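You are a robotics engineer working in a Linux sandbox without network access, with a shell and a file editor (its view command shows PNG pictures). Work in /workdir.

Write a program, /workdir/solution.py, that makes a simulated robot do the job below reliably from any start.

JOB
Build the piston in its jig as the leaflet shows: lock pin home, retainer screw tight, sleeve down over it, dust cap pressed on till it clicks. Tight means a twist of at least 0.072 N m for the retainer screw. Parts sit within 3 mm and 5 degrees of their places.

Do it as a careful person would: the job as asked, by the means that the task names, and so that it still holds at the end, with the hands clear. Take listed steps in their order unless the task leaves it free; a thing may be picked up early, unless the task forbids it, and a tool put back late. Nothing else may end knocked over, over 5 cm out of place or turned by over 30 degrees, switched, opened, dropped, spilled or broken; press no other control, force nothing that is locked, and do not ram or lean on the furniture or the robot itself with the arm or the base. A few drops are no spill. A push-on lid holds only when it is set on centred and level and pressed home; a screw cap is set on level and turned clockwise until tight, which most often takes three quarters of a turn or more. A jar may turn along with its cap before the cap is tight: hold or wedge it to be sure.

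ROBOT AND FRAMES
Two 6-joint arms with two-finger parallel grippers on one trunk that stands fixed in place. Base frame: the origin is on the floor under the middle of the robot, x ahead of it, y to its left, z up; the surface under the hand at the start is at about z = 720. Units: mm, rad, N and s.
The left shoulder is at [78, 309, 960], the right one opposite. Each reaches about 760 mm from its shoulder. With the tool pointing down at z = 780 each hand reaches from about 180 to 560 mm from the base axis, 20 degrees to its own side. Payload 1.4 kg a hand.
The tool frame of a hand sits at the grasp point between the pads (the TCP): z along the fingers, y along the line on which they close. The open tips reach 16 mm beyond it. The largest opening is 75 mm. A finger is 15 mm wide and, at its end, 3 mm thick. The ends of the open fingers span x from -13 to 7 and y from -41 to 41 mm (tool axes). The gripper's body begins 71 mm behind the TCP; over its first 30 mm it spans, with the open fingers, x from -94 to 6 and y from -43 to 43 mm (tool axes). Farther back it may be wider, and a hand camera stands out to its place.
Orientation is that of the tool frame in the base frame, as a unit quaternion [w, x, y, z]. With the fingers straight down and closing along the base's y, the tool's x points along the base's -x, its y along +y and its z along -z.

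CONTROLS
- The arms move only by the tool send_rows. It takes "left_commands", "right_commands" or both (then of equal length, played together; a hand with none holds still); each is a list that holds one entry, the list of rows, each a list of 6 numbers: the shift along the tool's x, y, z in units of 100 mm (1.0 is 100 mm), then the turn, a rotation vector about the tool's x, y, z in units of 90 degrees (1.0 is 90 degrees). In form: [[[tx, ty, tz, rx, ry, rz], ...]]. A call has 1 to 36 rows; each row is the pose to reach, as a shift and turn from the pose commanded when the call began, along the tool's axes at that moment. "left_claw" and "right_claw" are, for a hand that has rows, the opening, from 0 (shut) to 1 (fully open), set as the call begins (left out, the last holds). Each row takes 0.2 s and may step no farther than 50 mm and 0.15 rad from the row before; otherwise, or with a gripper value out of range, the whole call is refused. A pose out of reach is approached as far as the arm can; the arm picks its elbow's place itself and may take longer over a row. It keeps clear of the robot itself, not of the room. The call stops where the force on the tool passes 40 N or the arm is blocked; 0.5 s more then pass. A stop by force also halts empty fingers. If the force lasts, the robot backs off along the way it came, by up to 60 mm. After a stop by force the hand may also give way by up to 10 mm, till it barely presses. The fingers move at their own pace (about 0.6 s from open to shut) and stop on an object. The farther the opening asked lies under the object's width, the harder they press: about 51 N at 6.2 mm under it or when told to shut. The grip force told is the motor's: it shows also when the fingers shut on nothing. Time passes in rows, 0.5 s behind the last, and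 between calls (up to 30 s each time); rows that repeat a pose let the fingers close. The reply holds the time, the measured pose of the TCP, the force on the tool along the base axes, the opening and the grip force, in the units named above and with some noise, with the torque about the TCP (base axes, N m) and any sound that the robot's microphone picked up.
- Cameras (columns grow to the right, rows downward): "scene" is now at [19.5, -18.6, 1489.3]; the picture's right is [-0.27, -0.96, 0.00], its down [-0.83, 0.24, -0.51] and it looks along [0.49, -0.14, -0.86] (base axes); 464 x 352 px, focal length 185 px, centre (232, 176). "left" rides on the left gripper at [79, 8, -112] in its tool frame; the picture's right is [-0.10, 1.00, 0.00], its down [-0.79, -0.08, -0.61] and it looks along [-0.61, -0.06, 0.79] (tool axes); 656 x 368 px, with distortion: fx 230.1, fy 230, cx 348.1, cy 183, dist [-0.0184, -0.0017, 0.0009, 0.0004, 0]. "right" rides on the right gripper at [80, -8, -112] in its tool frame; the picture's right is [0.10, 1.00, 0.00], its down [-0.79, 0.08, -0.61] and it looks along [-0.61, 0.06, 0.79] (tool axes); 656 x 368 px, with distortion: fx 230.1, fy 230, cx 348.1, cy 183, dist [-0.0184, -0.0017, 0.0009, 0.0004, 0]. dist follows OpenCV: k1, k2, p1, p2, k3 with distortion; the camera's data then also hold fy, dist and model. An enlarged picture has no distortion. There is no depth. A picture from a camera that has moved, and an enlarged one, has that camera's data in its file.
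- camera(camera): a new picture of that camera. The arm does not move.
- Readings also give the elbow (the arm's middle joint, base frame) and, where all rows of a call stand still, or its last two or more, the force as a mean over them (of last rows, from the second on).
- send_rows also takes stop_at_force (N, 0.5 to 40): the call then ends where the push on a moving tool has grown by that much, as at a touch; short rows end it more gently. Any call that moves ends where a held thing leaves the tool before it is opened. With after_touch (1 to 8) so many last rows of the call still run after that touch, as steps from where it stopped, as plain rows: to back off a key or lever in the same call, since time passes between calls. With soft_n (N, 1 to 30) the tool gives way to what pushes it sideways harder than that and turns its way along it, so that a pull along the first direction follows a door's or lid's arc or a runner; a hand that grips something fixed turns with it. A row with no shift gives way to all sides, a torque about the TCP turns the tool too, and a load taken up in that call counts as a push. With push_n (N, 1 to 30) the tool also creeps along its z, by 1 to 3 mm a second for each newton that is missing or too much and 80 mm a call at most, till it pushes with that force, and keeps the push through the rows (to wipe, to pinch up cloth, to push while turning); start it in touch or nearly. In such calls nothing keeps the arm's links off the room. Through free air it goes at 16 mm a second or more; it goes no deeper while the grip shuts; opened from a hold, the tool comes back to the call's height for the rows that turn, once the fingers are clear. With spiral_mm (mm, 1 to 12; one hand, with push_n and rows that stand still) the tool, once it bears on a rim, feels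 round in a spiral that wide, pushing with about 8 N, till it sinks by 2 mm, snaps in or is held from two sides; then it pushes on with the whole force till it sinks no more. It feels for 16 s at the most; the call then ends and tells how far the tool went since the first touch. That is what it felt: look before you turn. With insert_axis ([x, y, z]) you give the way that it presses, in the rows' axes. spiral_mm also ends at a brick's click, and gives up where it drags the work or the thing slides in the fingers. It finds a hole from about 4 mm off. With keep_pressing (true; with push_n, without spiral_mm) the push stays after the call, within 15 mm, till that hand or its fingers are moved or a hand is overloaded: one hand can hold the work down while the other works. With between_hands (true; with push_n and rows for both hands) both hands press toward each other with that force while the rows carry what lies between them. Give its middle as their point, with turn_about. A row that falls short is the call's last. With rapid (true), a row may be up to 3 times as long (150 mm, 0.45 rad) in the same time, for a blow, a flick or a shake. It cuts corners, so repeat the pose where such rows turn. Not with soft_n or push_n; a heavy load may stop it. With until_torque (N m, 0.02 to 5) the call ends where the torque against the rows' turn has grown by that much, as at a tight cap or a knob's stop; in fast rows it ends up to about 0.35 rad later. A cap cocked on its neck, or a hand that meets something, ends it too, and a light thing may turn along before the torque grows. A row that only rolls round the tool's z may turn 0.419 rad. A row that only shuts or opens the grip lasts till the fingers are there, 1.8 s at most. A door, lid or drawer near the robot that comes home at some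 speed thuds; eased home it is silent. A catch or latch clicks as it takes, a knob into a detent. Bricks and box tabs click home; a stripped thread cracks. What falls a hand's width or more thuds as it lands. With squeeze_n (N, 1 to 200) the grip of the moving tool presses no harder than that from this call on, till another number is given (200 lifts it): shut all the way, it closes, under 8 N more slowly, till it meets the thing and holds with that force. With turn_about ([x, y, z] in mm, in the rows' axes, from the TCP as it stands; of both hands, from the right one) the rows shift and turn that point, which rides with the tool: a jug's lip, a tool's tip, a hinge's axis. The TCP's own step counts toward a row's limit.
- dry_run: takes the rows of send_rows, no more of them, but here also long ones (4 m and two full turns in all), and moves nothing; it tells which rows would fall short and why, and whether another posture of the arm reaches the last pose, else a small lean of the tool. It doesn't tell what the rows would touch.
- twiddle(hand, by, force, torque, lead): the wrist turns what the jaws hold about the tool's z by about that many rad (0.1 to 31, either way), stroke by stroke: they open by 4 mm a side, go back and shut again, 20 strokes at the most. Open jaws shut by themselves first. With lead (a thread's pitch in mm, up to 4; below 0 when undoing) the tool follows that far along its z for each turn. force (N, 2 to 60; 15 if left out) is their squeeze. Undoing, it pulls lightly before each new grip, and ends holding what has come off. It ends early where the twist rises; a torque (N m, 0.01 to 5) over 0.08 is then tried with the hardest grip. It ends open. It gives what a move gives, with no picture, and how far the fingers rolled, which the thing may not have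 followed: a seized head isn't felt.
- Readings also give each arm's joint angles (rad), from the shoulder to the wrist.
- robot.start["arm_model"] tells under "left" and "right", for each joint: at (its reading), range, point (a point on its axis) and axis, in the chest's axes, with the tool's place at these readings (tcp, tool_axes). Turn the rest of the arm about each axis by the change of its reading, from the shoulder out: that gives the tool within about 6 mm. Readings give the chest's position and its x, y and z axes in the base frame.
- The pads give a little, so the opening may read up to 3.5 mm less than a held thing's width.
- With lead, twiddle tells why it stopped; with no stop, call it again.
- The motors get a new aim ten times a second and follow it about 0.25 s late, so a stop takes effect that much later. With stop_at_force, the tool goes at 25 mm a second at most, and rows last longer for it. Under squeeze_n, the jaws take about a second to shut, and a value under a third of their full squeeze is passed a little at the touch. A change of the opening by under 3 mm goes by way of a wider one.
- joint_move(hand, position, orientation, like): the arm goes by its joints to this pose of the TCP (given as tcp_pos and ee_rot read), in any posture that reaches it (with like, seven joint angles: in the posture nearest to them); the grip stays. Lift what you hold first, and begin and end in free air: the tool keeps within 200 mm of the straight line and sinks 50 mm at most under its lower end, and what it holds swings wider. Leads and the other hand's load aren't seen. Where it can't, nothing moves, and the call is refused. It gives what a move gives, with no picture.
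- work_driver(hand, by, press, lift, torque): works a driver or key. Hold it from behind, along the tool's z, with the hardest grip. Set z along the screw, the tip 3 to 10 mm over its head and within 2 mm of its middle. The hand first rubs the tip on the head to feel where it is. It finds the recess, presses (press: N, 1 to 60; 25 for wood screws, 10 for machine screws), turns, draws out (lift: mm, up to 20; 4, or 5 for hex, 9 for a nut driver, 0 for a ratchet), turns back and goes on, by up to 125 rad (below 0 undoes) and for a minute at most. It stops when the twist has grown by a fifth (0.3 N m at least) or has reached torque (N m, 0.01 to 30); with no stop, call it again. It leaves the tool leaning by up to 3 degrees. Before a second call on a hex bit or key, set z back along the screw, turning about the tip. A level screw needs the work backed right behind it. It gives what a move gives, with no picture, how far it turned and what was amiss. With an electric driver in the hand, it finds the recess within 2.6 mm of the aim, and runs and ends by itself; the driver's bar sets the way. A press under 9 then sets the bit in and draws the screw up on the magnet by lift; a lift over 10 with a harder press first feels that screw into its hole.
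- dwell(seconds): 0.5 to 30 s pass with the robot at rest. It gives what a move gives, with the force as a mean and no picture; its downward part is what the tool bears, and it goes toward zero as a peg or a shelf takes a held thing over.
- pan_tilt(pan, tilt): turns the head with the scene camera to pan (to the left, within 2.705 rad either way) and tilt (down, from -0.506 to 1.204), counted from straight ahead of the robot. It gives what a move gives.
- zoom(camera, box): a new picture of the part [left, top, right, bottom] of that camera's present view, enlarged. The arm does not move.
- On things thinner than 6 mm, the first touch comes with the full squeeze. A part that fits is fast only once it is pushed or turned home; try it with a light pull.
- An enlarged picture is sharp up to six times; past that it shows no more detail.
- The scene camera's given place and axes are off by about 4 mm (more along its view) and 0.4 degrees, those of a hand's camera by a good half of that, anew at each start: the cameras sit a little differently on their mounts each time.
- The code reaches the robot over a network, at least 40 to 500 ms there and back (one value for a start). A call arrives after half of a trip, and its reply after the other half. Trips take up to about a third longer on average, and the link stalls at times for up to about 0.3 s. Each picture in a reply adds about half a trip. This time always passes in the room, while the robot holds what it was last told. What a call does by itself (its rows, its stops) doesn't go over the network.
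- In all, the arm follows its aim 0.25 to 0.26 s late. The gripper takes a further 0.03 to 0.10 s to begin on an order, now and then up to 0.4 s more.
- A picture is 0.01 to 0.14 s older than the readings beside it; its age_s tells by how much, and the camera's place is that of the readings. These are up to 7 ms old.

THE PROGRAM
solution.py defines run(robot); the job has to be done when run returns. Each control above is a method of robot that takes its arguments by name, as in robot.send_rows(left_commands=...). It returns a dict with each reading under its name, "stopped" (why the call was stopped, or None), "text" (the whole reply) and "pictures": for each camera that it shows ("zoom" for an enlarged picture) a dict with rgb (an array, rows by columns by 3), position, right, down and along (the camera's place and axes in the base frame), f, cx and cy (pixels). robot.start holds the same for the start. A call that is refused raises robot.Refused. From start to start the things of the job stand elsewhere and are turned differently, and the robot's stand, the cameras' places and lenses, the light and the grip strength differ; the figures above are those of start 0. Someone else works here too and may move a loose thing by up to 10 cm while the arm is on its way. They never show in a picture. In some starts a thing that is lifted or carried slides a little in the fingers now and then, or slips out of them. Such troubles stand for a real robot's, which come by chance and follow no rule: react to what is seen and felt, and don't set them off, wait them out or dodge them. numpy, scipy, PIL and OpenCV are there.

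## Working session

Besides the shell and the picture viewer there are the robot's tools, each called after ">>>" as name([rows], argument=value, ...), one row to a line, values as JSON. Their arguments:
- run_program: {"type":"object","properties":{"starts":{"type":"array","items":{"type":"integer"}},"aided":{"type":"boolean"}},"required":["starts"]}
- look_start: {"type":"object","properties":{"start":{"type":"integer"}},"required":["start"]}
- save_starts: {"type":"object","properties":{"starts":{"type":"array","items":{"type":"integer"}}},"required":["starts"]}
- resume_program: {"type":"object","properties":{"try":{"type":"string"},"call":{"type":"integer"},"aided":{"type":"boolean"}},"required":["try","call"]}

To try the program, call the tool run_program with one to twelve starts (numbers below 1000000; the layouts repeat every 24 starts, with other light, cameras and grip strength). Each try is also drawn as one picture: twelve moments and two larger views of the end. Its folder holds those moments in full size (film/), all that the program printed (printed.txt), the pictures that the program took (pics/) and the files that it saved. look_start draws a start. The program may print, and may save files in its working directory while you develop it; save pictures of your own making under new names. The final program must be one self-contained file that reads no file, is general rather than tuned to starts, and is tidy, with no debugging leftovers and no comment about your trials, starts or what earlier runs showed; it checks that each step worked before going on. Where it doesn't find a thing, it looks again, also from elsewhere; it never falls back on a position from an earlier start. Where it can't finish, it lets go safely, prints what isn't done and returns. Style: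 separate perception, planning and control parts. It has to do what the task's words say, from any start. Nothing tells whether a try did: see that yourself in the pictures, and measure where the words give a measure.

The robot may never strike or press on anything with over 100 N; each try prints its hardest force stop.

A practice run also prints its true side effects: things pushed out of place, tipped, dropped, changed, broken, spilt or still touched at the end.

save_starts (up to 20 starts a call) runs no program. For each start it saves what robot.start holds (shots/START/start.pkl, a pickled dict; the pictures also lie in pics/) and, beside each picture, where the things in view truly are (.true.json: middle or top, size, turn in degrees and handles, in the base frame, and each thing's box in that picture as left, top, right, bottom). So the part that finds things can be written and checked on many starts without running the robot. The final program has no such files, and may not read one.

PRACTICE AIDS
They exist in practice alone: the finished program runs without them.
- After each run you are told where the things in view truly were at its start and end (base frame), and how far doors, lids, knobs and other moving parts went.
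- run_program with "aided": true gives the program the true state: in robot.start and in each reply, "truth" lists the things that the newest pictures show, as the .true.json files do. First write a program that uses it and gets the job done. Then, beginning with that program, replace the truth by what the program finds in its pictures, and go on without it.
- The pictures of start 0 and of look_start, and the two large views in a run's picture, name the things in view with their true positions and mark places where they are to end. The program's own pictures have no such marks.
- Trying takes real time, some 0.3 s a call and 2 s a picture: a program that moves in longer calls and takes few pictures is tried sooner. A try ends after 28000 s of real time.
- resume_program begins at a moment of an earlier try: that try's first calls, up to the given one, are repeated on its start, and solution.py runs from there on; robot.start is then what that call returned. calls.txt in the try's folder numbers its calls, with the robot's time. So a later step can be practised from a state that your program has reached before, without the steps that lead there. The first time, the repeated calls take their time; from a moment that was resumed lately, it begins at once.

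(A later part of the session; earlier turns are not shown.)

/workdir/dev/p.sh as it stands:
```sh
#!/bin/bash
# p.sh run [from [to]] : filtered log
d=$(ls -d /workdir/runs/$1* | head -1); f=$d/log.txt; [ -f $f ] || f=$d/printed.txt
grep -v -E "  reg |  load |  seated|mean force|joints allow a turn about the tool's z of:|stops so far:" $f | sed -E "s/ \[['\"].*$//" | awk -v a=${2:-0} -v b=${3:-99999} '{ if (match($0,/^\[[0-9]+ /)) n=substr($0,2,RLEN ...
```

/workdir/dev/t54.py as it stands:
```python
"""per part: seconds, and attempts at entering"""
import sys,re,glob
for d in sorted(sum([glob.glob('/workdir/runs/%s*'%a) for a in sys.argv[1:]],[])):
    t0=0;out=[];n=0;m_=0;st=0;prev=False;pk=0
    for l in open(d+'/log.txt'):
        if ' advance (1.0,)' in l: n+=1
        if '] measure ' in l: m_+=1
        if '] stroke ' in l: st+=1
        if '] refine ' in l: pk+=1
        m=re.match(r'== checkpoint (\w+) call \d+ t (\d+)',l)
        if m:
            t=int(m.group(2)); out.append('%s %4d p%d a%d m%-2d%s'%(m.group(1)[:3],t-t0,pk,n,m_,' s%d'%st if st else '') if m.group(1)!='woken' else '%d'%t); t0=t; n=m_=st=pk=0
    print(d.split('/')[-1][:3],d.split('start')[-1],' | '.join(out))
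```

>>> run_program(starts=[97,99,106,108,109,112,113,114,115,116,117,119])

```text
start 97: the program ran to its end; ended at 1604 s after 711 calls; force stops 0; side effects: none; picture: runs/036_start97/film.png
truly, at the start (base frame, mm): piston rod middle [450.0, -199.0, 736.0], turned 14.0 degrees; lock pin middle [430.0, -258.0, 729.0], turned 67.0 degrees; cup seal middle [465.0, -397.0, 745.0], turned -69.0 degrees; cup retainer middle [493.0, -472.0, 745.0], turned -69.0 degrees; flanged sleeve middle [462.0, 113.0, 746.0], turned -157.0 degrees; dust cap middle [430.0, -25.0, 730.0], turned 72.0 degrees; white seal board middle [474.0, -420.0, 733.0], turned -69.0 degrees; electric cross screwdriver middle [649.0, -450.0, 879.0], turned -90.0 degrees
truly, at the end (base frame, mm): piston rod middle [570.0, -200.0, 773.0], turned 88.0 degrees; lock pin middle [555.0, -200.0, 753.0], turned -90.0 degrees; flanged sleeve middle [570.0, -200.0, 804.0], turned 167.0 degrees; dust cap middle [570.0, -200.0, 835.0], turned 47.0 degrees; white seal board middle [474.0, -420.0, 733.0], turned -69.0 degrees; electric cross screwdriver middle [649.0, -450.0, 879.0], turned -90.0 degrees; way bar (green end pushed in: it drives in; red: o middle [644.0, -450.0, 828.0], slid to 5.0 (shut -5.0, open 5.0)
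truly, parts that move: way bar (green end pushed in: it drives in; red: o slides from -5 (shut) to 5 (open) mm: 5 at the start, 5 to 5 on the way, 5 at the end; electric cross screwdriver shaft turns from 0 (shut) to 360 (open) degrees: -0 at the start, -0 to -0 on the way, -0 at the end
[711] MOUNTED ['jig', 'rod', 'pin', 'seal', 'retainer', 'screw', 'sleeve', 'cap'] t 1604

start 99: the program ran to its end; ended at 1916 s after 849 calls; force stops 0; side effects: none; picture: runs/036_start99/film.png
truly, at the start (base frame, mm): piston rod middle [428.0, 29.0, 739.0], turned -142.0 degrees; lock pin middle [393.0, -13.0, 729.0], turned 160.0 degrees; cup seal middle [458.0, -172.0, 745.0], turned -82.0 degrees; cup retainer middle [469.0, -251.0, 745.0], turned -82.0 degrees; flanged sleeve middle [315.0, 54.0, 746.0], turned 95.0 degrees; retainer screw middle [298.0, -9.0, 728.0], turned -170.0 degrees; dust cap middle [627.0, 117.0, 730.0], turned -73.0 degrees; white seal board middle [461.0, -196.0, 733.0], turned -82.0 degrees; electric cross screwdriver middle [599.0, -200.0, 879.0], turned -90.0 degrees; way bar (green end pushed in: it drives in; red: o middle [594.0, -200.0, 828.0], slid to 5.0 (shut -5.0, open 5.0); piston fork middle [580.0, 250.0, 758.0], turned -90.0 degrees
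truly, at the end (base frame, mm): piston rod middle [520.0, 50.0, 773.0], turned 88.0 degrees; lock pin middle [505.0, 50.0, 753.0], turned -90.0 degrees; cup seal middle [520.0, 50.0, 810.0], turned -59.0 degrees; cup retainer middle [519.0, 51.0, 813.0], turned -41.0 degrees; flanged sleeve middle [519.0, 51.0, 804.0], turned 115.0 degrees; retainer screw middle [520.0, 50.0, 813.0], turned 154.0 degrees; dust cap middle [519.0, 51.0, 835.0], turned -83.0 degrees; white seal board middle [461.0, -196.0, 733.0], turned -82.0 degrees; electric cross screwdriver middle [599.0, -200.0, 879.0], turned -90.0 degrees; way bar (green end pushed in: it drives in; red: o middle [594.0, -200.0, 828.0], slid to 5.0 (shut -5.0, open 5.0)
truly, parts that move: way bar (green end pushed in: it drives in; red: o slides from -5 (shut) to 5 (open) mm: 5 at the start, 5 to 5 on the way, 5 at the end; electric cross screwdriver shaft turns from 0 (shut) to 360 (open) degrees: -0 at the start, -0 to -0 on the way, -0 at the end
[849] MOUNTED ['jig', 'rod', 'pin', 'seal', 'retainer', 'screw', 'sleeve', 'cap'] t 1916

start 106: the program ran to its end; ended at 1739 s after 697 calls; force stops 0; side effects: none; picture: runs/036_start106/film.png
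truly, at the start (base frame, mm): piston rod middle [246.0, 124.0, 741.0], turned -7.0 degrees; lock pin middle [568.0, -62.0, 729.0], turned -8.0 degrees; cup seal middle [399.0, -215.0, 745.0], turned -108.0 degrees; cup retainer middle [373.0, -291.0, 745.0], turned -108.0 degrees; flanged sleeve middle [363.0, 294.0, 746.0], turned -127.0 degrees; retainer screw middle [511.0, -74.0, 728.0], turned 126.0 degrees; dust cap middle [646.0, 360.0, 730.0], turned 134.0 degrees; white seal board middle [391.0, -239.0, 733.0], turned -108.0 degrees; electric cross screwdriver middle [549.0, -250.0, 879.0], turned -90.0 degrees; way bar (green end pushed in: it drives in; red: o middle [544.0, -250.0, 828.0], slid to 5.0 (shut -5.0, open 5.0); electric cross screwdriver shaft middle [550.0, -250.0, 775.0], turned to -0.0 degrees (shut 0.0, open 360.0); piston fork middle [530.0, 200.0, 758.0], turned -90.0 degrees
truly, at the end (base frame, mm): piston rod middle [470.0, 1.0, 773.0], turned -91.0 degrees; lock pin middle [455.0, 1.0, 753.0], turned -90.0 degrees; cup seal middle [469.0, 1.0, 810.0], turned -78.0 degrees; cup retainer middle [469.0, 1.0, 813.0], turned -72.0 degrees; flanged sleeve middle [469.0, 0.0, 804.0], turned -155.0 degrees; dust cap middle [469.0, 0.0, 835.0], turned 85.0 degrees; white seal board middle [391.0, -239.0, 733.0], turned -108.0 degrees; electric cross screwdriver middle [549.0, -250.0, 879.0], turned -90.0 degrees; way bar (green end pushed in: it drives in; red: o middle [544.0, -250.0, 828.0], slid to 5.0 (shut -5.0, open 5.0); electric cross screwdriver shaft middle [550.0, -250.0, 775.0], turned to -0.0 degrees (shut 0.0, open 360.0); piston fork middle [530.0, 200.0, 758.0], turned -90.0 degrees
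truly, parts that move: way bar (green end pushed in: it drives in; red: o slides from -5 (shut) to 5 (open) mm: 5 at the start, 5 to 5 on the way, 5 at the end; electric cross screwdriver shaft turns from 0 (shut) to 360 (open) degrees: -0 at the start, -0 to -0 on the way, -0 at the end
[697] MOUNTED ['jig', 'rod', 'pin', 'seal', 'retainer', 'screw', 'sleeve', 'cap'] t 1739

start 108: the program ran to its end; ended at 1532 s after 733 calls; force stops 0; side effects: none; picture: runs/036_start108/film.png
truly, at the start (base frame, mm): piston rod middle [545.0, -10.0, 744.0], turned -73.0 degrees; lock pin middle [628.0, -152.0, 729.0], turned -11.0 degrees; cup seal middle [383.0, -376.0, 745.0], turned -63.0 degrees; cup retainer middle [420.0, -447.0, 745.0], turned -63.0 degrees; flanged sleeve middle [326.0, -110.0, 746.0], turned 15.0 degrees; retainer screw middle [357.0, -249.0, 728.0], turned -138.0 degrees; dust cap middle [545.0, 176.0, 730.0], turned -134.0 degrees; electric cross screwdriver middle [549.0, -400.0, 879.0], turned -90.0 degrees; white seal board middle [395.0, -398.0, 733.0], turned -63.0 degrees; electric cross screwdriver shaft middle [550.0, -400.0, 775.0], turned to -0.0 degrees (shut 0.0, open 360.0); piston fork middle [530.0, 50.0, 758.0], turned -90.0 degrees
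truly, at the end (base frame, mm): piston rod middle [470.0, -150.0, 773.0], turned 89.0 degrees; lock pin middle [455.0, -150.0, 753.0], turned -91.0 degrees; flanged sleeve middle [470.0, -150.0, 804.0], turned -3.0 degrees; retainer screw middle [470.0, -150.0, 813.0], turned 156.0 degrees; dust cap middle [470.0, -150.0, 835.0], turned -170.0 degrees; white seal board middle [395.0, -398.0, 733.0], turned -63.0 degrees; electric cross screwdriver middle [549.0, -400.0, 879.0], turned -90.0 degrees; way bar (green end pushed in: it drives in; red: o middle [544.0, -400.0, 828.0], slid to 5.0 (shut -5.0, open 5.0); electric cross screwdriver shaft middle [550.0, -400.0, 775.0], turned to -0.0 degrees (shut 0.0, open 360.0)
truly, parts that move: electric cross screwdriver shaft turns from 0 (shut) to 360 (open) degrees: -0 at the start, -0 to -0 on the way, -0 at the end; way bar (green end pushed in: it drives in; red: o slides from -5 (shut) to 5 (open) mm: 5 at the start, 5 to 5 on the way, 5 at the end
[161] pin: no free way for the right arm
[733] MOUNTED ['jig', 'rod', 'pin', 'seal', 'retainer', 'screw', 'sleeve', 'cap'] t 1532

start 109: the program ran to its end; ended at 1618 s after 778 calls; force stops 0; side effects: none; picture: runs/036_start109/film.png
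truly, at the start (base frame, mm): piston rod middle [593.0, -261.0, 741.0], turned -151.0 degrees; lock pin middle [479.0, 113.0, 729.0], turned -9.0 degrees; cup seal middle [351.0, -291.0, 745.0], turned -72.0 degrees; cup retainer middle [375.0, -367.0, 745.0], turned -72.0 degrees; flanged sleeve middle [502.0, 271.0, 746.0], turned -96.0 degrees; dust cap middle [373.0, 124.0, 730.0], turned -114.0 degrees; white seal board middle [358.0, -315.0, 733.0], turned -72.0 degrees; electric cross screwdriver middle [599.0, -400.0, 879.0], turned -90.0 degrees; way bar (green end pushed in: it drives in; red: o middle [594.0, -400.0, 828.0], slid to 5.0 (shut -5.0, open 5.0); electric cross screwdriver shaft middle [600.0, -400.0, 775.0], turned to -0.0 degrees (shut 0.0, open 360.0)
truly, at the end (base frame, mm): piston rod middle [519.0, -149.0, 773.0], turned 90.0 degrees; lock pin middle [505.0, -149.0, 753.0], turned -90.0 degrees; flanged sleeve middle [519.0, -150.0, 804.0], turned -137.0 degrees; dust cap middle [519.0, -150.0, 835.0], turned -149.0 degrees; white seal board middle [358.0, -315.0, 733.0], turned -72.0 degrees; electric cross screwdriver middle [599.0, -400.0, 879.0], turned -90.0 degrees; way bar (green end pushed in: it drives in; red: o middle [594.0, -400.0, 828.0], slid to 5.0 (shut -5.0, open 5.0); electric cross screwdriver shaft middle [600.0, -400.0, 775.0], turned to -0.0 degrees (shut 0.0, open 360.0)
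truly, parts that move: way bar (green end pushed in: it drives in; red: o slides from -5 (shut) to 5 (open) mm: 5 at the start, 5 to 5 on the way, 5 at the end; electric cross screwdriver shaft turns from 0 (shut) to 360 (open) degrees: -0 at the start, -0 to -0 on the way, -0 at the end
[778] MOUNTED ['jig', 'rod', 'pin', 'seal', 'retainer', 'screw', 'sleeve', 'cap'] t 1618

start 112: the program ran to its end; ended at 1718 s after 677 calls; force stops 0; side effects: none; picture: runs/036_start112/film.png
truly, at the start (base frame, mm): piston rod middle [587.0, -93.0, 745.0], turned -154.0 degrees; lock pin middle [554.0, 233.0, 729.0], turned -164.0 degrees; cup seal middle [348.0, -282.0, 745.0], turned -113.0 degrees; cup retainer middle [316.0, -355.0, 745.0], turned -113.0 degrees; flanged sleeve middle [422.0, 90.0, 746.0], turned -6.0 degrees; retainer screw middle [449.0, -38.0, 728.0], turned -149.0 degrees; dust cap middle [301.0, -111.0, 730.0], turned -41.0 degrees; white seal board middle [338.0, -305.0, 733.0], turned -113.0 degrees; electric cross screwdriver middle [599.0, -400.0, 879.0], turned -90.0 degrees; way bar (green end pushed in: it drives in; red: o middle [594.0, -400.0, 828.0], slid to 5.0 (shut -5.0, open 5.0); electric cross screwdriver shaft middle [600.0, -400.0, 775.0], turned to -0.0 degrees (shut 0.0, open 360.0)
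truly, at the end (base frame, mm): piston rod middle [520.0, -150.0, 773.0], turned -91.0 degrees; lock pin middle [505.0, -150.0, 753.0], turned -91.0 degrees; cup seal middle [520.0, -150.0, 810.0], turned -107.0 degrees; flanged sleeve middle [520.0, -151.0, 804.0], turned -29.0 degrees; retainer screw middle [520.0, -150.0, 813.0], turned 131.0 degrees; dust cap middle [520.0, -151.0, 836.0], turned -76.0 degrees; white seal board middle [338.0, -305.0, 733.0], turned -113.0 degrees; electric cross screwdriver middle [599.0, -400.0, 879.0], turned -90.0 degrees; way bar (green end pushed in: it drives in; red: o middle [594.0, -400.0, 828.0], slid to 5.0 (shut -5.0, open 5.0); electric cross screwdriver shaft middle [600.0, -400.0, 775.0], turned to -0.0 degrees (shut 0.0, open 360.0)
truly, parts that move: way bar (green end pushed in: it drives in; red: o slides from -5 (shut) to 5 (open) mm: 5 at the start, 5 to 5 on the way, 5 at the end; electric cross screwdriver shaft turns from 0 (shut) to 360 (open) degrees: -0 at the start, -0 to -0 on the way, -0 at the end
[677] MOUNTED ['jig', 'rod', 'pin', 'seal', 'retainer', 'screw', 'sleeve', 'cap'] t 1718

start 113: the program ran to its end; ended at 1742 s after 712 calls; force stops 0; side effects: none; picture: runs/036_start113/film.png
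truly, at the start (base frame, mm): piston rod middle [454.0, 307.0, 741.0], turned 83.0 degrees; lock pin middle [483.0, -166.0, 729.0], turned 103.0 degrees; cup seal middle [327.0, -154.0, 745.0], turned -92.0 degrees; cup retainer middle [325.0, -234.0, 745.0], turned -92.0 degrees; flanged sleeve middle [292.0, 34.0, 746.0], turned 32.0 degrees; retainer screw middle [345.0, -28.0, 728.0], turned 76.0 degrees; dust cap middle [578.0, 291.0, 730.0], turned -16.0 degrees; electric cross screwdriver middle [549.0, -300.0, 879.0], turned -90.0 degrees; way bar (green end pushed in: it drives in; red: o middle [544.0, -300.0, 828.0], slid to 5.0 (shut -5.0, open 5.0); electric cross screwdriver shaft middle [550.0, -300.0, 775.0], turned to -0.0 degrees (shut 0.0, open 360.0); white seal board middle [327.0, -179.0, 733.0], turned -92.0 degrees
truly, at the end (base frame, mm): piston rod middle [470.0, -49.0, 773.0], turned -91.0 degrees; lock pin middle [455.0, -49.0, 753.0], turned -90.0 degrees; cup seal middle [470.0, -50.0, 810.0], turned -112.0 degrees; cup retainer middle [469.0, -50.0, 813.0], turned -103.0 degrees; flanged sleeve middle [469.0, -50.0, 804.0], turned -11.0 degrees; retainer screw middle [470.0, -49.0, 813.0], turned -17.0 degrees; dust cap middle [469.0, -50.0, 835.0], turned -60.0 degrees; electric cross screwdriver middle [549.0, -300.0, 879.0], turned -90.0 degrees; way bar (green end pushed in: it drives in; red: o middle [544.0, -300.0, 828.0], slid to 5.0 (shut -5.0, open 5.0); white seal board middle [327.0, -179.0, 733.0], turned -92.0 degrees; electric cross screwdriver shaft middle [550.0, -300.0, 775.0], turned to -0.0 degrees (shut 0.0, open 360.0)
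truly, parts that move: way bar (green end pushed in: it drives in; red: o slides from -5 (shut) to 5 (open) mm: 5 at the start, 5 to 5 on the way, 5 at the end; electric cross screwdriver shaft turns from 0 (shut) to 360 (open) degrees: -0 at the start, -0 to -0 on the way, -0 at the end
[712] MOUNTED ['jig', 'rod', 'pin', 'seal', 'retainer', 'screw', 'sleeve', 'cap'] t 1742

start 114: the program ran to its end; ended at 1829 s after 815 calls; force stops 1, the hardest at 40 N; side effects: none; picture: runs/036_start114/film.png
truly, at the start (base frame, mm): piston rod middle [236.0, 280.0, 741.0], turned -167.0 degrees; lock pin middle [328.0, 65.0, 729.0], turned -121.0 degrees; cup seal middle [327.0, -125.0, 745.0], turned -94.0 degrees; cup retainer middle [321.0, -205.0, 745.0], turned -94.0 degrees; flanged sleeve middle [464.0, 301.0, 746.0], turned 65.0 degrees; dust cap middle [585.0, 21.0, 730.0], turned 110.0 degrees; white seal board middle [325.0, -150.0, 733.0], turned -94.0 degrees; electric cross screwdriver middle [549.0, -250.0, 879.0], turned -90.0 degrees; way bar (green end pushed in: it drives in; red: o middle [544.0, -250.0, 828.0], slid to 5.0 (shut -5.0, open 5.0); piston fork middle [530.0, 200.0, 758.0], turned -90.0 degrees; electric cross screwdriver shaft middle [550.0, -250.0, 775.0], turned to -0.0 degrees (shut 0.0, open 360.0)
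truly, at the end (base frame, mm): piston rod middle [470.0, 0.0, 773.0], turned -90.0 degrees; lock pin middle [454.0, 0.0, 753.0], turned -91.0 degrees; cup seal middle [470.0, 0.0, 810.0], turned -66.0 degrees; cup retainer middle [470.0, 1.0, 813.0], turned -96.0 degrees; flanged sleeve middle [471.0, 0.0, 804.0], turned 32.0 degrees; dust cap middle [471.0, 0.0, 835.0], turned 109.0 degrees; electric cross screwdriver middle [549.0, -250.0, 879.0], turned -90.0 degrees; way bar (green end pushed in: it drives in; red: o middle [544.0, -250.0, 828.0], slid to 5.0 (shut -5.0, open 5.0); white seal board middle [325.0, -150.0, 733.0], turned -94.0 degrees; electric cross screwdriver shaft middle [550.0, -250.0, 775.0], turned to -0.0 degrees (shut 0.0, open 360.0)
truly, parts that move: way bar (green end pushed in: it drives in; red: o slides from -5 (shut) to 5 (open) mm: 5 at the start, 5 to 5 on the way, 5 at the end; electric cross screwdriver shaft turns from 0 (shut) to 360 (open) degrees: -0 at the start, -0 to -0 on the way, -0 at the end
[815] MOUNTED ['jig', 'rod', 'pin', 'seal', 'retainer', 'screw', 'sleeve', 'cap'] t 1828

start 115: the program ran to its end; ended at 1856 s after 808 calls; force stops 0; side effects: none; picture: runs/036_start115/film.png
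truly, at the start (base frame, mm): piston rod middle [567.0, 43.0, 741.0], turned 23.0 degrees; lock pin middle [351.0, 173.0, 729.0], turned 132.0 degrees; cup seal middle [325.0, -256.0, 745.0], turned -118.0 degrees; cup retainer middle [288.0, -327.0, 745.0], turned -118.0 degrees; flanged sleeve middle [347.0, -16.0, 746.0], turned -177.0 degrees; retainer screw middle [449.0, -348.0, 728.0], turned 115.0 degrees; dust cap middle [493.0, 226.0, 730.0], turned -95.0 degrees; white seal board middle [313.0, -279.0, 733.0], turned -118.0 degrees; piston fork middle [530.0, 100.0, 758.0], turned -90.0 degrees; electric cross screwdriver middle [549.0, -350.0, 879.0], turned -90.0 degrees; way bar (green end pushed in: it drives in; red: o middle [544.0, -350.0, 828.0], slid to 5.0 (shut -5.0, open 5.0); electric cross screwdriver shaft middle [550.0, -350.0, 775.0], turned to -0.0 degrees (shut 0.0, open 360.0)
truly, at the end (base frame, mm): piston rod middle [471.0, -100.0, 773.0], turned -90.0 degrees; lock pin middle [455.0, -100.0, 753.0], turned -91.0 degrees; cup seal middle [470.0, -100.0, 810.0], turned -131.0 degrees; cup retainer middle [470.0, -100.0, 813.0], turned -41.0 degrees; flanged sleeve middle [471.0, -100.0, 804.0], turned 155.0 degrees; retainer screw middle [471.0, -100.0, 813.0], turned 74.0 degrees; dust cap middle [471.0, -100.0, 835.0], turned -132.0 degrees; white seal board middle [313.0, -279.0, 733.0], turned -118.0 degrees; electric cross screwdriver middle [549.0, -350.0, 879.0], turned -90.0 degrees; way bar (green end pushed in: it drives in; red: o middle [544.0, -350.0, 828.0], slid to 5.0 (shut -5.0, open 5.0); electric cross screwdriver shaft middle [550.0, -350.0, 775.0], turned to -0.0 degrees (shut 0.0, open 360.0)
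truly, parts that move: way bar (green end pushed in: it drives in; red: o slides from -5 (shut) to 5 (open) mm: 5 at the start, 5 to 5 on the way, 5 at the end; electric cross screwdriver shaft turns from 0 (shut) to 360 (open) degrees: -0 at the start, -0 to -0 on the way, -0 at the end
[808] MOUNTED ['jig', 'rod', 'pin', 'seal', 'retainer', 'screw', 'sleeve', 'cap'] t 1856

start 116: the program ran to its end; ended at 2786 s after 1184 calls; force stops 0; side effects: none; picture: runs/036_start116/film.png
truly, at the start (base frame, mm): piston rod middle [555.0, 38.0, 741.0], turned -75.0 degrees; lock pin middle [333.0, 25.0, 729.0], turned -151.0 degrees; cup seal middle [371.0, -220.0, 745.0], turned -80.0 degrees; cup retainer middle [385.0, -299.0, 745.0], turned -80.0 degrees; flanged sleeve middle [618.0, 83.0, 746.0], turned 56.0 degrees; dust cap middle [489.0, 365.0, 730.0], turned 93.0 degrees; white seal board middle [375.0, -245.0, 733.0], turned -80.0 degrees; electric cross screwdriver middle [549.0, -250.0, 879.0], turned -90.0 degrees; way bar (green end pushed in: it drives in; red: o middle [544.0, -250.0, 828.0], slid to 5.0 (shut -5.0, open 5.0); electric cross screwdriver shaft middle [550.0, -250.0, 775.0], turned to -0.0 degrees (shut 0.0, open 360.0); piston fork middle [530.0, 200.0, 758.0], turned -90.0 degrees
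truly, at the end (base frame, mm): piston rod middle [470.0, 0.0, 773.0], turned -92.0 degrees; lock pin middle [455.0, 0.0, 753.0], turned -90.0 degrees; cup seal middle [470.0, 0.0, 810.0], turned -56.0 degrees; cup retainer middle [469.0, 0.0, 813.0], turned -65.0 degrees; flanged sleeve middle [470.0, 0.0, 804.0], turned 50.0 degrees; dust cap middle [470.0, 0.0, 835.0], turned 56.0 degrees; white seal board middle [375.0, -245.0, 733.0], turned -80.0 degrees; electric cross screwdriver middle [549.0, -250.0, 879.0], turned -90.0 degrees; way bar (green end pushed in: it drives in; red: o middle [544.0, -250.0, 828.0], slid to 5.0 (shut -5.0, open 5.0); electric cross screwdriver shaft middle [550.0, -250.0, 775.0], turned to -0.0 degrees (shut 0.0, open 360.0); piston fork middle [530.0, 200.0, 758.0], turned -90.0 degrees
truly, parts that move: way bar (green end pushed in: it drives in; red: o slides from -5 (shut) to 5 (open) mm: 5 at the start, 5 to 5 on the way, 5 at the end; electric cross screwdriver shaft turns from 0 (shut) to 360 (open) degrees: -0 at the start, -0 to -0 on the way, -0 at the end
[87] rod: the rod slipped out of the fingers
[576] seal: the right arm cannot reach there
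[1184] MOUNTED ['jig', 'rod', 'pin', 'seal', 'retainer', 'screw', 'sleeve', 'cap'] t 2786

start 117: the program ran to its end; ended at 1698 s after 803 calls; force stops 0; side effects: none; picture: runs/036_start117/film.png
truly, at the start (base frame, mm): piston rod middle [512.0, -125.0, 741.0], turned 54.0 degrees; lock pin middle [467.0, 114.0, 729.0], turned 128.0 degrees; cup seal middle [363.0, -227.0, 745.0], turned -128.0 degrees; cup retainer middle [314.0, -290.0, 745.0], turned -128.0 degrees; flanged sleeve middle [523.0, 364.0, 746.0], turned 10.0 degrees; retainer screw middle [333.0, 170.0, 728.0], turned -56.0 degrees; dust cap middle [595.0, 20.0, 730.0], turned 146.0 degrees; white seal board middle [348.0, -247.0, 733.0], turned -128.0 degrees; electric cross screwdriver middle [549.0, -250.0, 879.0], turned -90.0 degrees; way bar (green end pushed in: it drives in; red: o middle [544.0, -250.0, 828.0], slid to 5.0 (shut -5.0, open 5.0); electric cross screwdriver shaft middle [550.0, -250.0, 775.0], turned to -0.0 degrees (shut 0.0, open 360.0); piston fork middle [530.0, 200.0, 758.0], turned -90.0 degrees
truly, at the end (base frame, mm): piston rod middle [470.0, 0.0, 773.0], turned 90.0 degrees; lock pin middle [455.0, 0.0, 753.0], turned -89.0 degrees; cup seal middle [470.0, 0.0, 810.0], turned -83.0 degrees; cup retainer middle [470.0, 1.0, 813.0], turned -30.0 degrees; flanged sleeve middle [470.0, 1.0, 804.0], turned -30.0 degrees; dust cap middle [470.0, 1.0, 835.0], turned 149.0 degrees; white seal board middle [348.0, -247.0, 733.0], turned -128.0 degrees; electric cross screwdriver middle [549.0, -250.0, 879.0], turned -90.0 degrees; way bar (green end pushed in: it drives in; red: o middle [544.0, -250.0, 828.0], slid to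 5.0 (shut -5.0, open 5.0); electric cross screwdriver shaft middle [550.0, -250.0, 775.0], turned to -0.0 degrees (shut 0.0, open 360.0); piston fork middle [530.0, 200.0, 758.0], turned -90.0 degrees
truly, parts that move: way bar (green end pushed in: it drives in; red: o slides from -5 (shut) to 5 (open) mm: 5 at the start, 5 to 5 on the way, 5 at the end; electric cross screwdriver shaft turns from 0 (shut) to 360 (open) degrees: -0 at the start, -0 to -0 on the way, -0 at the end
[71] rod: the rod slipped out of the fingers
[117] rod: the rod slipped out of the fingers
[803] MOUNTED ['jig', 'rod', 'pin', 'seal', 'retainer', 'screw', 'sleeve', 'cap'] t 1698

start 119: the program ran to its end; ended at 750 s after 264 calls; force stops 0; side effects: none; picture: runs/036_start119/film.png
truly, at the start (base frame, mm): piston rod middle [625.0, -58.0, 741.0], turned 169.0 degrees; lock pin middle [415.0, 133.0, 729.0], turned 27.0 degrees; cup seal middle [444.0, -320.0, 745.0], turned -81.0 degrees; cup retainer middle [456.0, -399.0, 745.0], turned -81.0 degrees; flanged sleeve middle [395.0, -35.0, 746.0], turned -44.0 degrees; retainer screw middle [357.0, -378.0, 728.0], turned 5.0 degrees; dust cap middle [497.0, 242.0, 730.0], turned -172.0 degrees; white seal board middle [448.0, -344.0, 733.0], turned -81.0 degrees; electric cross screwdriver middle [599.0, -400.0, 879.0], turned -90.0 degrees; way bar (green end pushed in: it drives in; red: o middle [594.0, -400.0, 828.0], slid to 5.0 (shut -5.0, open 5.0); piston fork middle [580.0, 50.0, 758.0], turned -90.0 degrees; electric cross screwdriver shaft middle [600.0, -400.0, 775.0], turned to -0.0 degrees (shut 0.0, open 360.0)
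truly, at the end (base frame, mm): piston rod middle [629.0, 11.0, 736.0], turned 147.0 degrees; lock pin middle [415.0, 133.0, 729.0], turned 27.0 degrees; cup seal middle [444.0, -320.0, 745.0], turned -81.0 degrees; cup retainer middle [456.0, -399.0, 745.0], turned -81.0 degrees; flanged sleeve middle [395.0, -35.0, 746.0], turned -44.0 degrees; dust cap middle [497.0, 242.0, 730.0], turned -172.0 degrees; white seal board middle [448.0, -344.0, 733.0], turned -81.0 degrees; electric cross screwdriver middle [599.0, -400.0, 879.0], turned -90.0 degrees; way bar (green end pushed in: it drives in; red: o middle [594.0, -400.0, 828.0], slid to 5.0 (shut -5.0, open 5.0); electric cross screwdriver shaft middle [600.0, -400.0, 775.0], turned to -0.0 degrees (shut 0.0, open 360.0)
truly, parts that move: way bar (green end pushed in: it drives in; red: o slides from -5 (shut) to 5 (open) mm: 5 at the start, 5 to 5 on the way, 5 at the end; electric cross screwdriver shaft turns from 0 (shut) to 360 (open) degrees: -0 at the start, -0 to -0 on the way, -0 at the end
[73] rod: the rod slipped out of the fingers
[89] rod: no hand can get at the rod
[104] rod: no hand can get at the rod
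[119] rod: no hand can get at the rod
[134] rod: no hand can get at the rod
[170] rod: the fingers do not get round the rod
[222] rod: the fingers do not get round the rod
[257] rod: the fingers do not get round the rod
[257] FAILED rod the rod is not home after 8 tries
[264] MOUNTED ['jig'] t 750
```

```bash
cd /workdir; python3 dev/t54.py 036; W=190 X="line_up|lean" dev/p.sh 036_start119 40 270
```

```text
036 106 157 | rod  101 p1 a1 m4  | pin  223 p1 a1 m3  | sea  130 p1 a1 m5  | ret  116 p1 a1 m4  | scr  609 p1 a1 m3  s18 | sle  164 p1 a1 m5  | cap  223 p1 a1 m3 
036 108 154 | rod  163 p2 a1 m4  | pin  240 p2 a1 m3  | sea   84 p1 a1 m4  | ret   77 p1 a1 m3  | scr  559 p1 a1 m5  s20 | sle   83 p1 a1 m4  | cap  157 p1 a1 m4 
036 109 153 | rod  159 p1 a2 m10 | pin  205 p1 a1 m5  | sea   95 p1 a1 m3  | ret  108 p1 a1 m5  | scr  550 p1 a1 m4  s18 | sle  137 p1 a1 m4  | cap  193 p1 a1 m5 
036 112 172 | rod  180 p2 a1 m4  | pin  208 p1 a1 m4  | sea  124 p1 a1 m4  | ret  136 p1 a1 m4  | scr  611 p1 a1 m4  s18 | sle  113 p1 a1 m3  | cap  155 p1 a1 m4 
036 113 159 | rod  103 p1 a1 m3  | pin  313 p2 a2 m8  | sea  113 p1 a1 m4  | ret   98 p1 a1 m3  | scr  616 p1 a1 m3  s18 | sle  113 p1 a1 m4  | cap  212 p1 a1 m5 
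036 114 166 | rod  350 p2 a3 m12 | pin  165 p1 a1 m3  | sea  141 p1 a1 m3  | ret   98 p1 a1 m4  | scr  579 p1 a1 m3  s21 | sle  127 p1 a2 m6  | cap  186 p1 a1 m5 
036 115 167 | rod  176 p2 a1 m3  | pin  332 p1 a3 m11 | sea  124 p1 a1 m5  | ret  139 p1 a1 m3  | scr  586 p1 a1 m5  s18 | sle  100 p1 a1 m3  | cap  217 p1 a1 m5 
036 116 164 | rod  872 p3 a5 m27 | pin  210 p1 a1 m5  | sea  281 p2 a2 m9  | ret  210 p1 a2 m12 | scr  775 p2 a1 m5  s18 | sle  106 p1 a1 m3  | cap  152 p1 a1 m3 
036 117 155 | rod  295 p4 a1 m5  | pin  205 p2 a1 m4  | sea  119 p1 a1 m5  | ret   97 p1 a1 m5  | scr  541 p1 a1 m4  s18 | sle  110 p1 a1 m5  | cap  162 p1 a1 m4 
036 119 150
036 97 162 | rod   80 p1 a1 m3  | pin  235 p2 a1 m5  | sea   73 p1 a1 m3  | ret  114 p1 a1 m4  | scr  580 p1 a1 m5  s18 | sle  137 p1 a1 m4  | cap  206 p1 a1 m5 
036 99 149 | rod  478 p1 a7 m32 | pin  169 p1 a1 m4  | sea  139 p1 a1 m5  | ret   92 p1 a1 m4  | scr  600 p1 a1 m3  s18 | sle  108 p1 a1 m4  | cap  166 p1 a1 m4 
[52 150s] choose rod right hold 0 LAY cost 7.1 spare 17 skew 0 tilt 50 slope 4 | tilt 50 slope 0
[54 161s] examine rod right  0.5 at [627.55 -53.31 741.22] [ 0.98 -0.2   0.07] moved [ 2.36 -1.68  0.  ] turn [-2.2   0.99  0.84] dz -1.4 scores [0.5  0.47 0.21 0.23 0.3 ]
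[55 167s] line r off [2.31 1.05 2.45] rot [ 0.32 -0.3   0.12]
[56 168s] line r off [ 1.73 -1.51  0.32] rot [ 0.29 -0.33 -0.04]
[57 168s] refine rod score 0.50 seen 1.00 moved [-0.49 -0.13  0.  ] turn [0.17 0.08 0.13] dz -0.4
[58 170s] line r off [2.84 0.77 4.51] rot [ 0.35 -0.76  0.02]
[59 173s] advance (-0.3,) off [-0.65 -2.09 -6.64] rot [-0.13  0.26 -0.08]
[60 174s] line r off [-1.4  -1.63 -7.57] rot [-0.36  0.65 -0.01]
[61 176s] line r off [-3.07 -3.31 -4.54] rot [-0.56  1.08 -0.06]
[64 183s] advance (-3,) off [1.36 0.54 3.15] rot [ 0.1  -0.01  0.59]
[65 185s] advance (-0.3,) off [0.84 0.46 2.21] rot [0.05 0.15 0.6 ]
[66 187s] advance (-0.3,) off [-0.06 -0.01  0.67] rot [-0.03  0.31  0.58]
[67 189s] jaws r 0 -> 45.7
[68 191s] line r off [ -3.48  -1.81 -10.39] rot [-0.47  1.1  -0.  ]
   [reply 70] stopped in row 13 (right hand): the held thing left the tool; the commanded pose is now the measured one heard None False
rod: the rod slipped out of the fingers
[86 206s] likely rod [[627.0, 23.0, 736.0]]
[87 221s] jaws r 75.0 -> 75.0
[89 228s] examine rod right {'fallen': True} 0.56 at [626.82  25.22 735.82] [0.5  0.83 0.25] moved [0.29 2.12 0.15] turn [-2.02 -0.88 -0.53] dz 1.1 scores [0.26 0.56 0.3  0.4  0.26 0.56 0.3 
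rod: no hand can get at the rod
[102 251s] likely rod [[626.0, 23.0, 736.0]]
[104 269s] examine rod right {'fallen': True} 0.6 at [626.94  24.24 735.82] [0.49 0.83 0.25] moved [ 0.61  1.08 -0.06] turn [0.16 2.9  0.51] dz 0.1 scores [0.25 0.6  0.3  0.37 0.24 0.37 0.26
rod: no hand can get at the rod
[117 293s] likely rod [[626.0, 23.0, 736.0]]
[119 313s] examine rod right {'fallen': True} 0.52 at [627.03  24.33 735.82] [0.49 0.83 0.26] moved [ 0.69  1.22 -0.08] turn [-0.5   0.63  0.29] dz 1.4 scores [0.33 0.52 0.41 0.41 0.32 0.4  
rod: no hand can get at the rod
[132 335s] likely rod [[627.0, 23.0, 736.0]]
[134 356s] examine rod right {'fallen': True} 0.59 at [627.13  24.93 735.82] [0.49 0.83 0.25] moved [0.58 1.84 0.14] turn [0.6  3.7  1.05] dz -1.0 scores [0.27 0.59 0.41 0.37 0.28 0.56 0.27 
rod: no hand can get at the rod
[147 380s] likely rod [[626.0, 23.0, 736.0]]
[149 399s] examine rod right {'fallen': True} 0.57 at [626.89  24.12 741.51] [0.49 0.83 0.26] moved [0.44 0.99 5.62] turn [-0.64  1.05 -0.29] dz 6.0 scores [0.29 0.57 0.31 0.4  0.31 0.57 0.2
[149 399s] choose rod left hold 0 seat cost 16.6 spare 11 skew 0 tilt -51 slope 50 | tilt 56 slope 0
[152 429s] examine rod left  0.35 at [626.24  22.22 741.51] [0.5  0.83 0.25] moved [-0.65 -1.9   0.  ] turn [-2.76 -3.1  -1.24] dz 4.2 scores [0.35 0.32 0.36 0.32 0.27]
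[153 437s] line l off [ 2.05 -1.3   3.61] rot [-0.04  0.04  0.34]
[154 441s] line l off [0.99 2.39 1.65] rot [-0.37  0.47  0.87]
[155 441s] refine rod score 0.32 seen 0.41 moved [-0.52 -0.52  0.  ] turn [ 0.18 -0.14  0.06] dz -0.5
[156 444s] line l off [3.11 5.61 7.61] rot [-0.22  0.18  0.38]
[157 446s] advance (-0.3,) off [1.69 5.59 7.5 ] rot [-1.77  0.08 -0.31]
[158 449s] advance (-0.3,) off [0.91 5.78 7.76] rot [-4.06 -0.25 -1.6 ]
[159 452s] line l off [ 2.59 -4.62  0.09] rot [-0.22 -2.02 -0.38]
[160 456s] line l off [ 3.75 -0.24  7.32] rot [-1.29 -0.49  0.38]
[161 458s] advance (-0.3,) off [ 2.62 -1.23  8.2 ] rot [-2.01 -0.68 -0.18]
[162 460s] advance (-0.3,) off [ 2.11 -1.68  8.31] rot [-2.86 -0.9  -0.77]
[163 463s] line l off [ 1.73 -2.45 -0.19] rot [-0.37 -0.68 -0.38]
[164 467s] line l off [1.39 3.11 6.89] rot [-0.91  1.21  0.54]
[165 469s] advance (-0.3,) off [-1.03  1.98  7.47] rot [-2.58  1.24 -0.46]
[166 471s] advance (-0.3,) off [-1.06  3.26  7.67] rot [-4.49  1.04 -1.23]
[167 475s] line l off [ 1.56 -5.63  0.07] rot [ 0.03 -1.65 -0.2 ]
[168 479s] line l off [-3.51  0.33  6.7 ] rot [-1.74  1.5  -0.44]
[169 481s] advance (-0.3,) off [-4.3   2.16  6.8 ] rot [-3.81  1.26 -1.44]
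[170 483s] advance (-0.3,) off [-4.57  3.24  7.36] rot [-6.13  0.83 -2.53]
rod: the fingers do not get round the rod
[172 486s] jaws l 69.4 -> 69.0
[173 492s] line l off [ -5.27  -4.25 -10.99] rot [1.15 1.67 0.09]
[186 498s] likely rod [[628.0, 22.0, 736.0]]
[188 515s] examine rod right {'fallen': True} 0.58 at [628.23  23.09 735.82] [0.54 0.8  0.26] moved [0.65 1.41 0.1 ] turn [1.21 3.44 1.37] dz -4.7 scores [0.3  0.58 0.32 0.38 0.25 0.35 0.28 
[188 515s] choose rod left hold 3 LAY cost 15.8 spare 18 skew 0 tilt 35 slope 14 | tilt 42 slope 15
[190 548s] jaws l 75.0 -> 74.9
[192 555s] examine rod left  0.37 at [628.56  22.72 735.82] [0.52 0.81 0.26] moved [ 0.32 -0.37  0.  ] turn [-0.24 -0.94  0.52] dz -5.2 scores [0.37 0.39 0.37 0.24 0.25]
[193 563s] line l off [-7.65  2.8  -9.05] rot [0.62 1.94 0.33]
[194 565s] line l off [-1.57  0.44 -2.86] rot [ 0.1   0.18 -0.08]
[195 565s] refine rod score 0.37 seen 0.44 moved [-0.79  0.51  0.  ] turn [-0.26  0.16 -0.39] dz 0.7
[196 568s] line l off [ 1.75 -4.69  1.96] rot [-0.2  -0.98 -0.23]
[197 570s] advance (-0.3,) off [ 2.97 -6.65  1.53] rot [-0.5  -1.28 -0.3 ]
[198 572s] advance (-0.3,) off [ 2.75 -7.75  0.99] rot [-0.51 -1.32 -0.4 ]
[199 574s] line l off [ 3.24 -0.25  6.74] rot [-0.81 -0.67  0.82]
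[200 576s] line l off [4.03 0.21 4.64] rot [-0.55 -1.05  0.35]
[201 578s] advance (-0.3,) off [ 6.11 -2.    2.82] rot [-0.86 -1.46  0.31]
[202 580s] advance (-0.3,) off [ 7.17 -3.43  1.26] rot [-1.03 -1.77  0.24]
[203 582s] line l off [-0.73  0.98 -2.6 ] rot [ 0.15  0.47 -0.07]
[204 584s] line l off [ 2.51 -2.95  2.1 ] rot [-0.36 -0.38 -0.36]
[205 586s] advance (-0.3,) off [ 2.76 -4.94  2.57] rot [-0.5  -0.51 -0.48]
[206 588s] advance (-0.3,) off [ 3.46 -5.31  1.65] rot [-0.57 -0.65 -0.53]
[207 590s] line l off [-1.56 -0.8  -4.95] rot [-0.31  0.25  0.48]
[208 592s] line l off [ 0.58 -3.14  3.84] rot [-0.18 -0.38  0.13]
[209 594s] advance (-0.3,) off [ 1.08 -5.28  3.58] rot [-0.41 -0.62  0.03]
[210 596s] advance (-0.3,) off [ 1.57 -6.36  2.57] rot [-0.48 -0.81 -0.07]
[211 597s] line l off [-1.89 -0.49 -2.82] rot [-0.23 -0.07 -0.1 ]
[212 600s] line l off [ 2.96 -3.08  2.43] rot [-0.25 -0.67 -0.3 ]
[213 602s] advance (-0.3,) off [ 2.76 -4.58  2.91] rot [-0.38 -0.74 -0.28]
[214 604s] advance (-0.3,) off [ 3.04 -4.74  2.37] rot [-0.36 -0.78 -0.28]
[215 605s] line l off [-1.98 -0.37 -4.13] rot [-0.8   0.22  0.46]
[216 608s] line l off [ 2.26 -1.69  3.96] rot [-0.23 -0.39  0.03]
[217 610s] advance (-0.3,) off [ 1.97 -3.31  5.03] rot [-0.32 -0.47 -0.14]
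[218 612s] advance (-0.3,) off [ 2.52 -3.56  4.02] rot [-0.42 -0.59 -0.1 ]
[219 613s] line l off [-1.64  0.2  -4.72] rot [-0.41  0.27  0.71]
[220 615s] line l off [-0.57 -2.17  5.44] rot [-0.03 -0.26  0.11]
[221 617s] advance (-0.3,) off [ 1.61 -4.31  3.8 ] rot [-0.45 -0.72 -0.04]
[222 619s] advance (-0.3,) off [ 2.68 -5.8   1.55] rot [-0.58 -0.93 -0.11]
rod: the fingers do not get round the rod
[224 622s] jaws l 37.2 -> 37.1
[225 625s] line l off [-14.04  10.55 -18.16] rot [2.26 4.33 0.79]
[238 631s] likely rod [[625.0, 23.0, 736.0], [606.0, 37.0, 751.0]]
[239 657s] jaws l 75.0 -> 75.0
[241 664s] examine rod left {'fallen': True} 0.51 at [625.92  21.94 735.82] [0.53 0.81 0.26] moved [ 0.55 -0.85  0.11] turn [-1.2  -0.35 -0.07] dz 0.6 scores [0.27 0.51 0.29 0.27 0.27 0.32 0
[241 664s] choose rod left hold 0 LAY cost 13.7 spare 11 skew 0 tilt 33 slope 32 | tilt 29 slope 28
[243 689s] examine rod left  0.47 at [626.23  23.33 735.82] [0.52 0.82 0.25] moved [0.31 1.39 0.  ] turn [-3.61 -4.47 -0.49] dz 0.5 scores [0.47 0.26 0.41 0.25 0.36]
[244 699s] line l off [-0.28  3.64 -2.82] rot [-0.12  0.49  1.13]
[245 702s] line l off [0.84 5.58 3.55] rot [ 0.57 -0.02  0.15]
[246 702s] refine rod score 0.43 seen 0.74 moved [-0.35 -1.1   0.  ] turn [-0.3   0.18  0.06] dz -0.6
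[247 705s] line l off [-0.12  8.73 11.32] rot [0.57 0.8  0.55]
[248 707s] advance (-0.3,) off [-2.08  7.33 10.46] rot [0.12 1.32 0.03]
[249 709s] advance (-0.3,) off [-1.81  6.84 10.7 ] rot [-0.64  1.57 -0.43]
[250 712s] line l off [6.12 2.75 2.6 ] rot [ 0.11 -0.8   1.3 ]
[251 714s] line l off [ 1.9   4.54 11.21] rot [ 0.4  -0.2  -0.36]
[252 716s] advance (-0.3,) off [ 0.58  2.95 10.93] rot [-0.29  0.42 -0.87]
[253 718s] advance (-0.3,) off [ 0.82  2.22 11.09] rot [-1.23  1.02 -1.41]
[254 722s] line l off [ 7.98 -1.45  3.34] rot [-0.42 -1.35  0.54]
[255 724s] line l off [ 3.79  2.17 10.95] rot [ 0.06 -0.52  0.22]
[256 726s] advance (-0.3,) off [ 2.94  1.38 11.01] rot [-0.28 -0.04 -0.23]
[257 728s] advance (-0.3,) off [ 3.26  1.06 11.15] rot [-0.91  0.31 -0.53]
rod: the fingers do not get round the rod
FAILED rod the rod is not home after 8 tries
[259 732s] jaws l 69.8 -> 69.9
[260 736s] line l off [ -9.99 -10.09 -22.9 ] rot [ 0.17  0.6  -1.57]
[262 740s] jaws l 82.0 -> 75.1
[263 744s] line l off [-18.08  -9.14 -24.12] rot [ 0.79  2.7  -1.53]
MOUNTED
```

View /workdir/runs/036_start119/film.png

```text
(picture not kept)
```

```bash
cd /workdir/dev; ls ../runs/036_start119/v | tr '\n' ' '; cat vw.py; python3 vw.py 036_start119 '*c57_*' '*c69_*' '*c89_*' '*c155_*' '*c195_*' '*c246_*' -c 2 -s 0.95
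```

```text
001_c54_ex_rod_r.pkl 002_c57_rf_rod_r.pkl 003_c69_grip_rod_r.pkl 004_c86_likely_rod.pkl 005_c89_st_rod_r.pkl 006_c102_likely_rod.pkl 007_c104_st_rod_r.pkl 008_c117_likely_rod.pkl 009_c119_st_rod_r.pkl 010_c132_likely_rod.pkl 011_c134_st_rod_r.pkl 012_c147_likely_rod.pkl 013_c149_st_rod_r.pkl 014_c152_ex_rod_l.pkl 015_c155_rf_rod_l.pkl 016_c186_likely_rod.pkl 017_c188_st_rod_r.pkl 018_c192_ex_rod_l.pkl 019_c195_rf_rod_l.pkl 020_c238_likely_rod.pkl 021_c241_st_rod_l.pkl 022_c243_ex_rod_l.pkl 023_c246_rf_rod_l.pkl """python3 vw.py rundir pattern... [-c cols] [-s scale] [-n no overlay]  -> /tmp/a.png"""
from dv import *
import sys,lib
Shape.tubes=[]; Shape.shells=[]
def unpl(p,memo):
    k=p[0]
    if k=='shape': return KINDS[p[1]].shape
    if k=='dict': return {a:unpl(b,memo) for a,b in p[1].items()}
    if k in('list','tuple'): return (list if k=='list' else tuple)(unpl(v,memo) for v in p[1])
    if k=='ref': return memo[p[1]]
    if k=='proxy': return None
    if k=='view': return View(*p[1:])
    if k=='obj':
        o=memo[p[2]]=object.__new__(getattr(lib,p[1])); vars(o).update(unpl(p[3],memo)); return o
    return p[1]
def loadv(f):
    d=pickle.load(open(f,'rb')); v=View(d['rgb'],d['f'],d['c'],d['pose']); v.screens=unpl(d['screens'],{}); return v,unpl(d['things'],{})
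def loadck(f): return unpl(pickle.load(open(f,'rb'))[1],{})
def files(run,pats): return [f for p in pats for f in sorted(glob.glob(f'/workdir/runs/{run}/v/{p}*'))]
if __name__=='__main__':
    a=sys.argv[1:]; o={'-c':2,'-s':1.}
    for k in o:
        if k in a: i=a.index(k); o[k]=type(o[k])(a[i+1]); del a[i:i+2]
    no='-n' in a; crop='-k' in a; a=[x for x in a if x not in('-n','-k')]; ims=[]
    for f in files(a[0],a[1:]):
        v,th=loadv(f); print(f.split('/')[-1],end=' ')
        if crop:
            ims.append(draw(v,th,o['-s'],True) if not no else draw(v,th,o['-s'],True))
        else: ims.append(draw(v,[] if no else th,o['-s'],False))
    if crop: sheet(ims,cols=o['-c'],size=1300//o['-c'])
    else: mont(ims,'/tmp/a.png',o['-c'])
002_c57_rf_rod_r.pkl 003_c69_grip_rod_r.pkl 005_c89_st_rod_r.pkl 015_c155_rf_rod_l.pkl 019_c195_rf_rod_l.pkl 023_c246_rf_rod_l.pkl 
```

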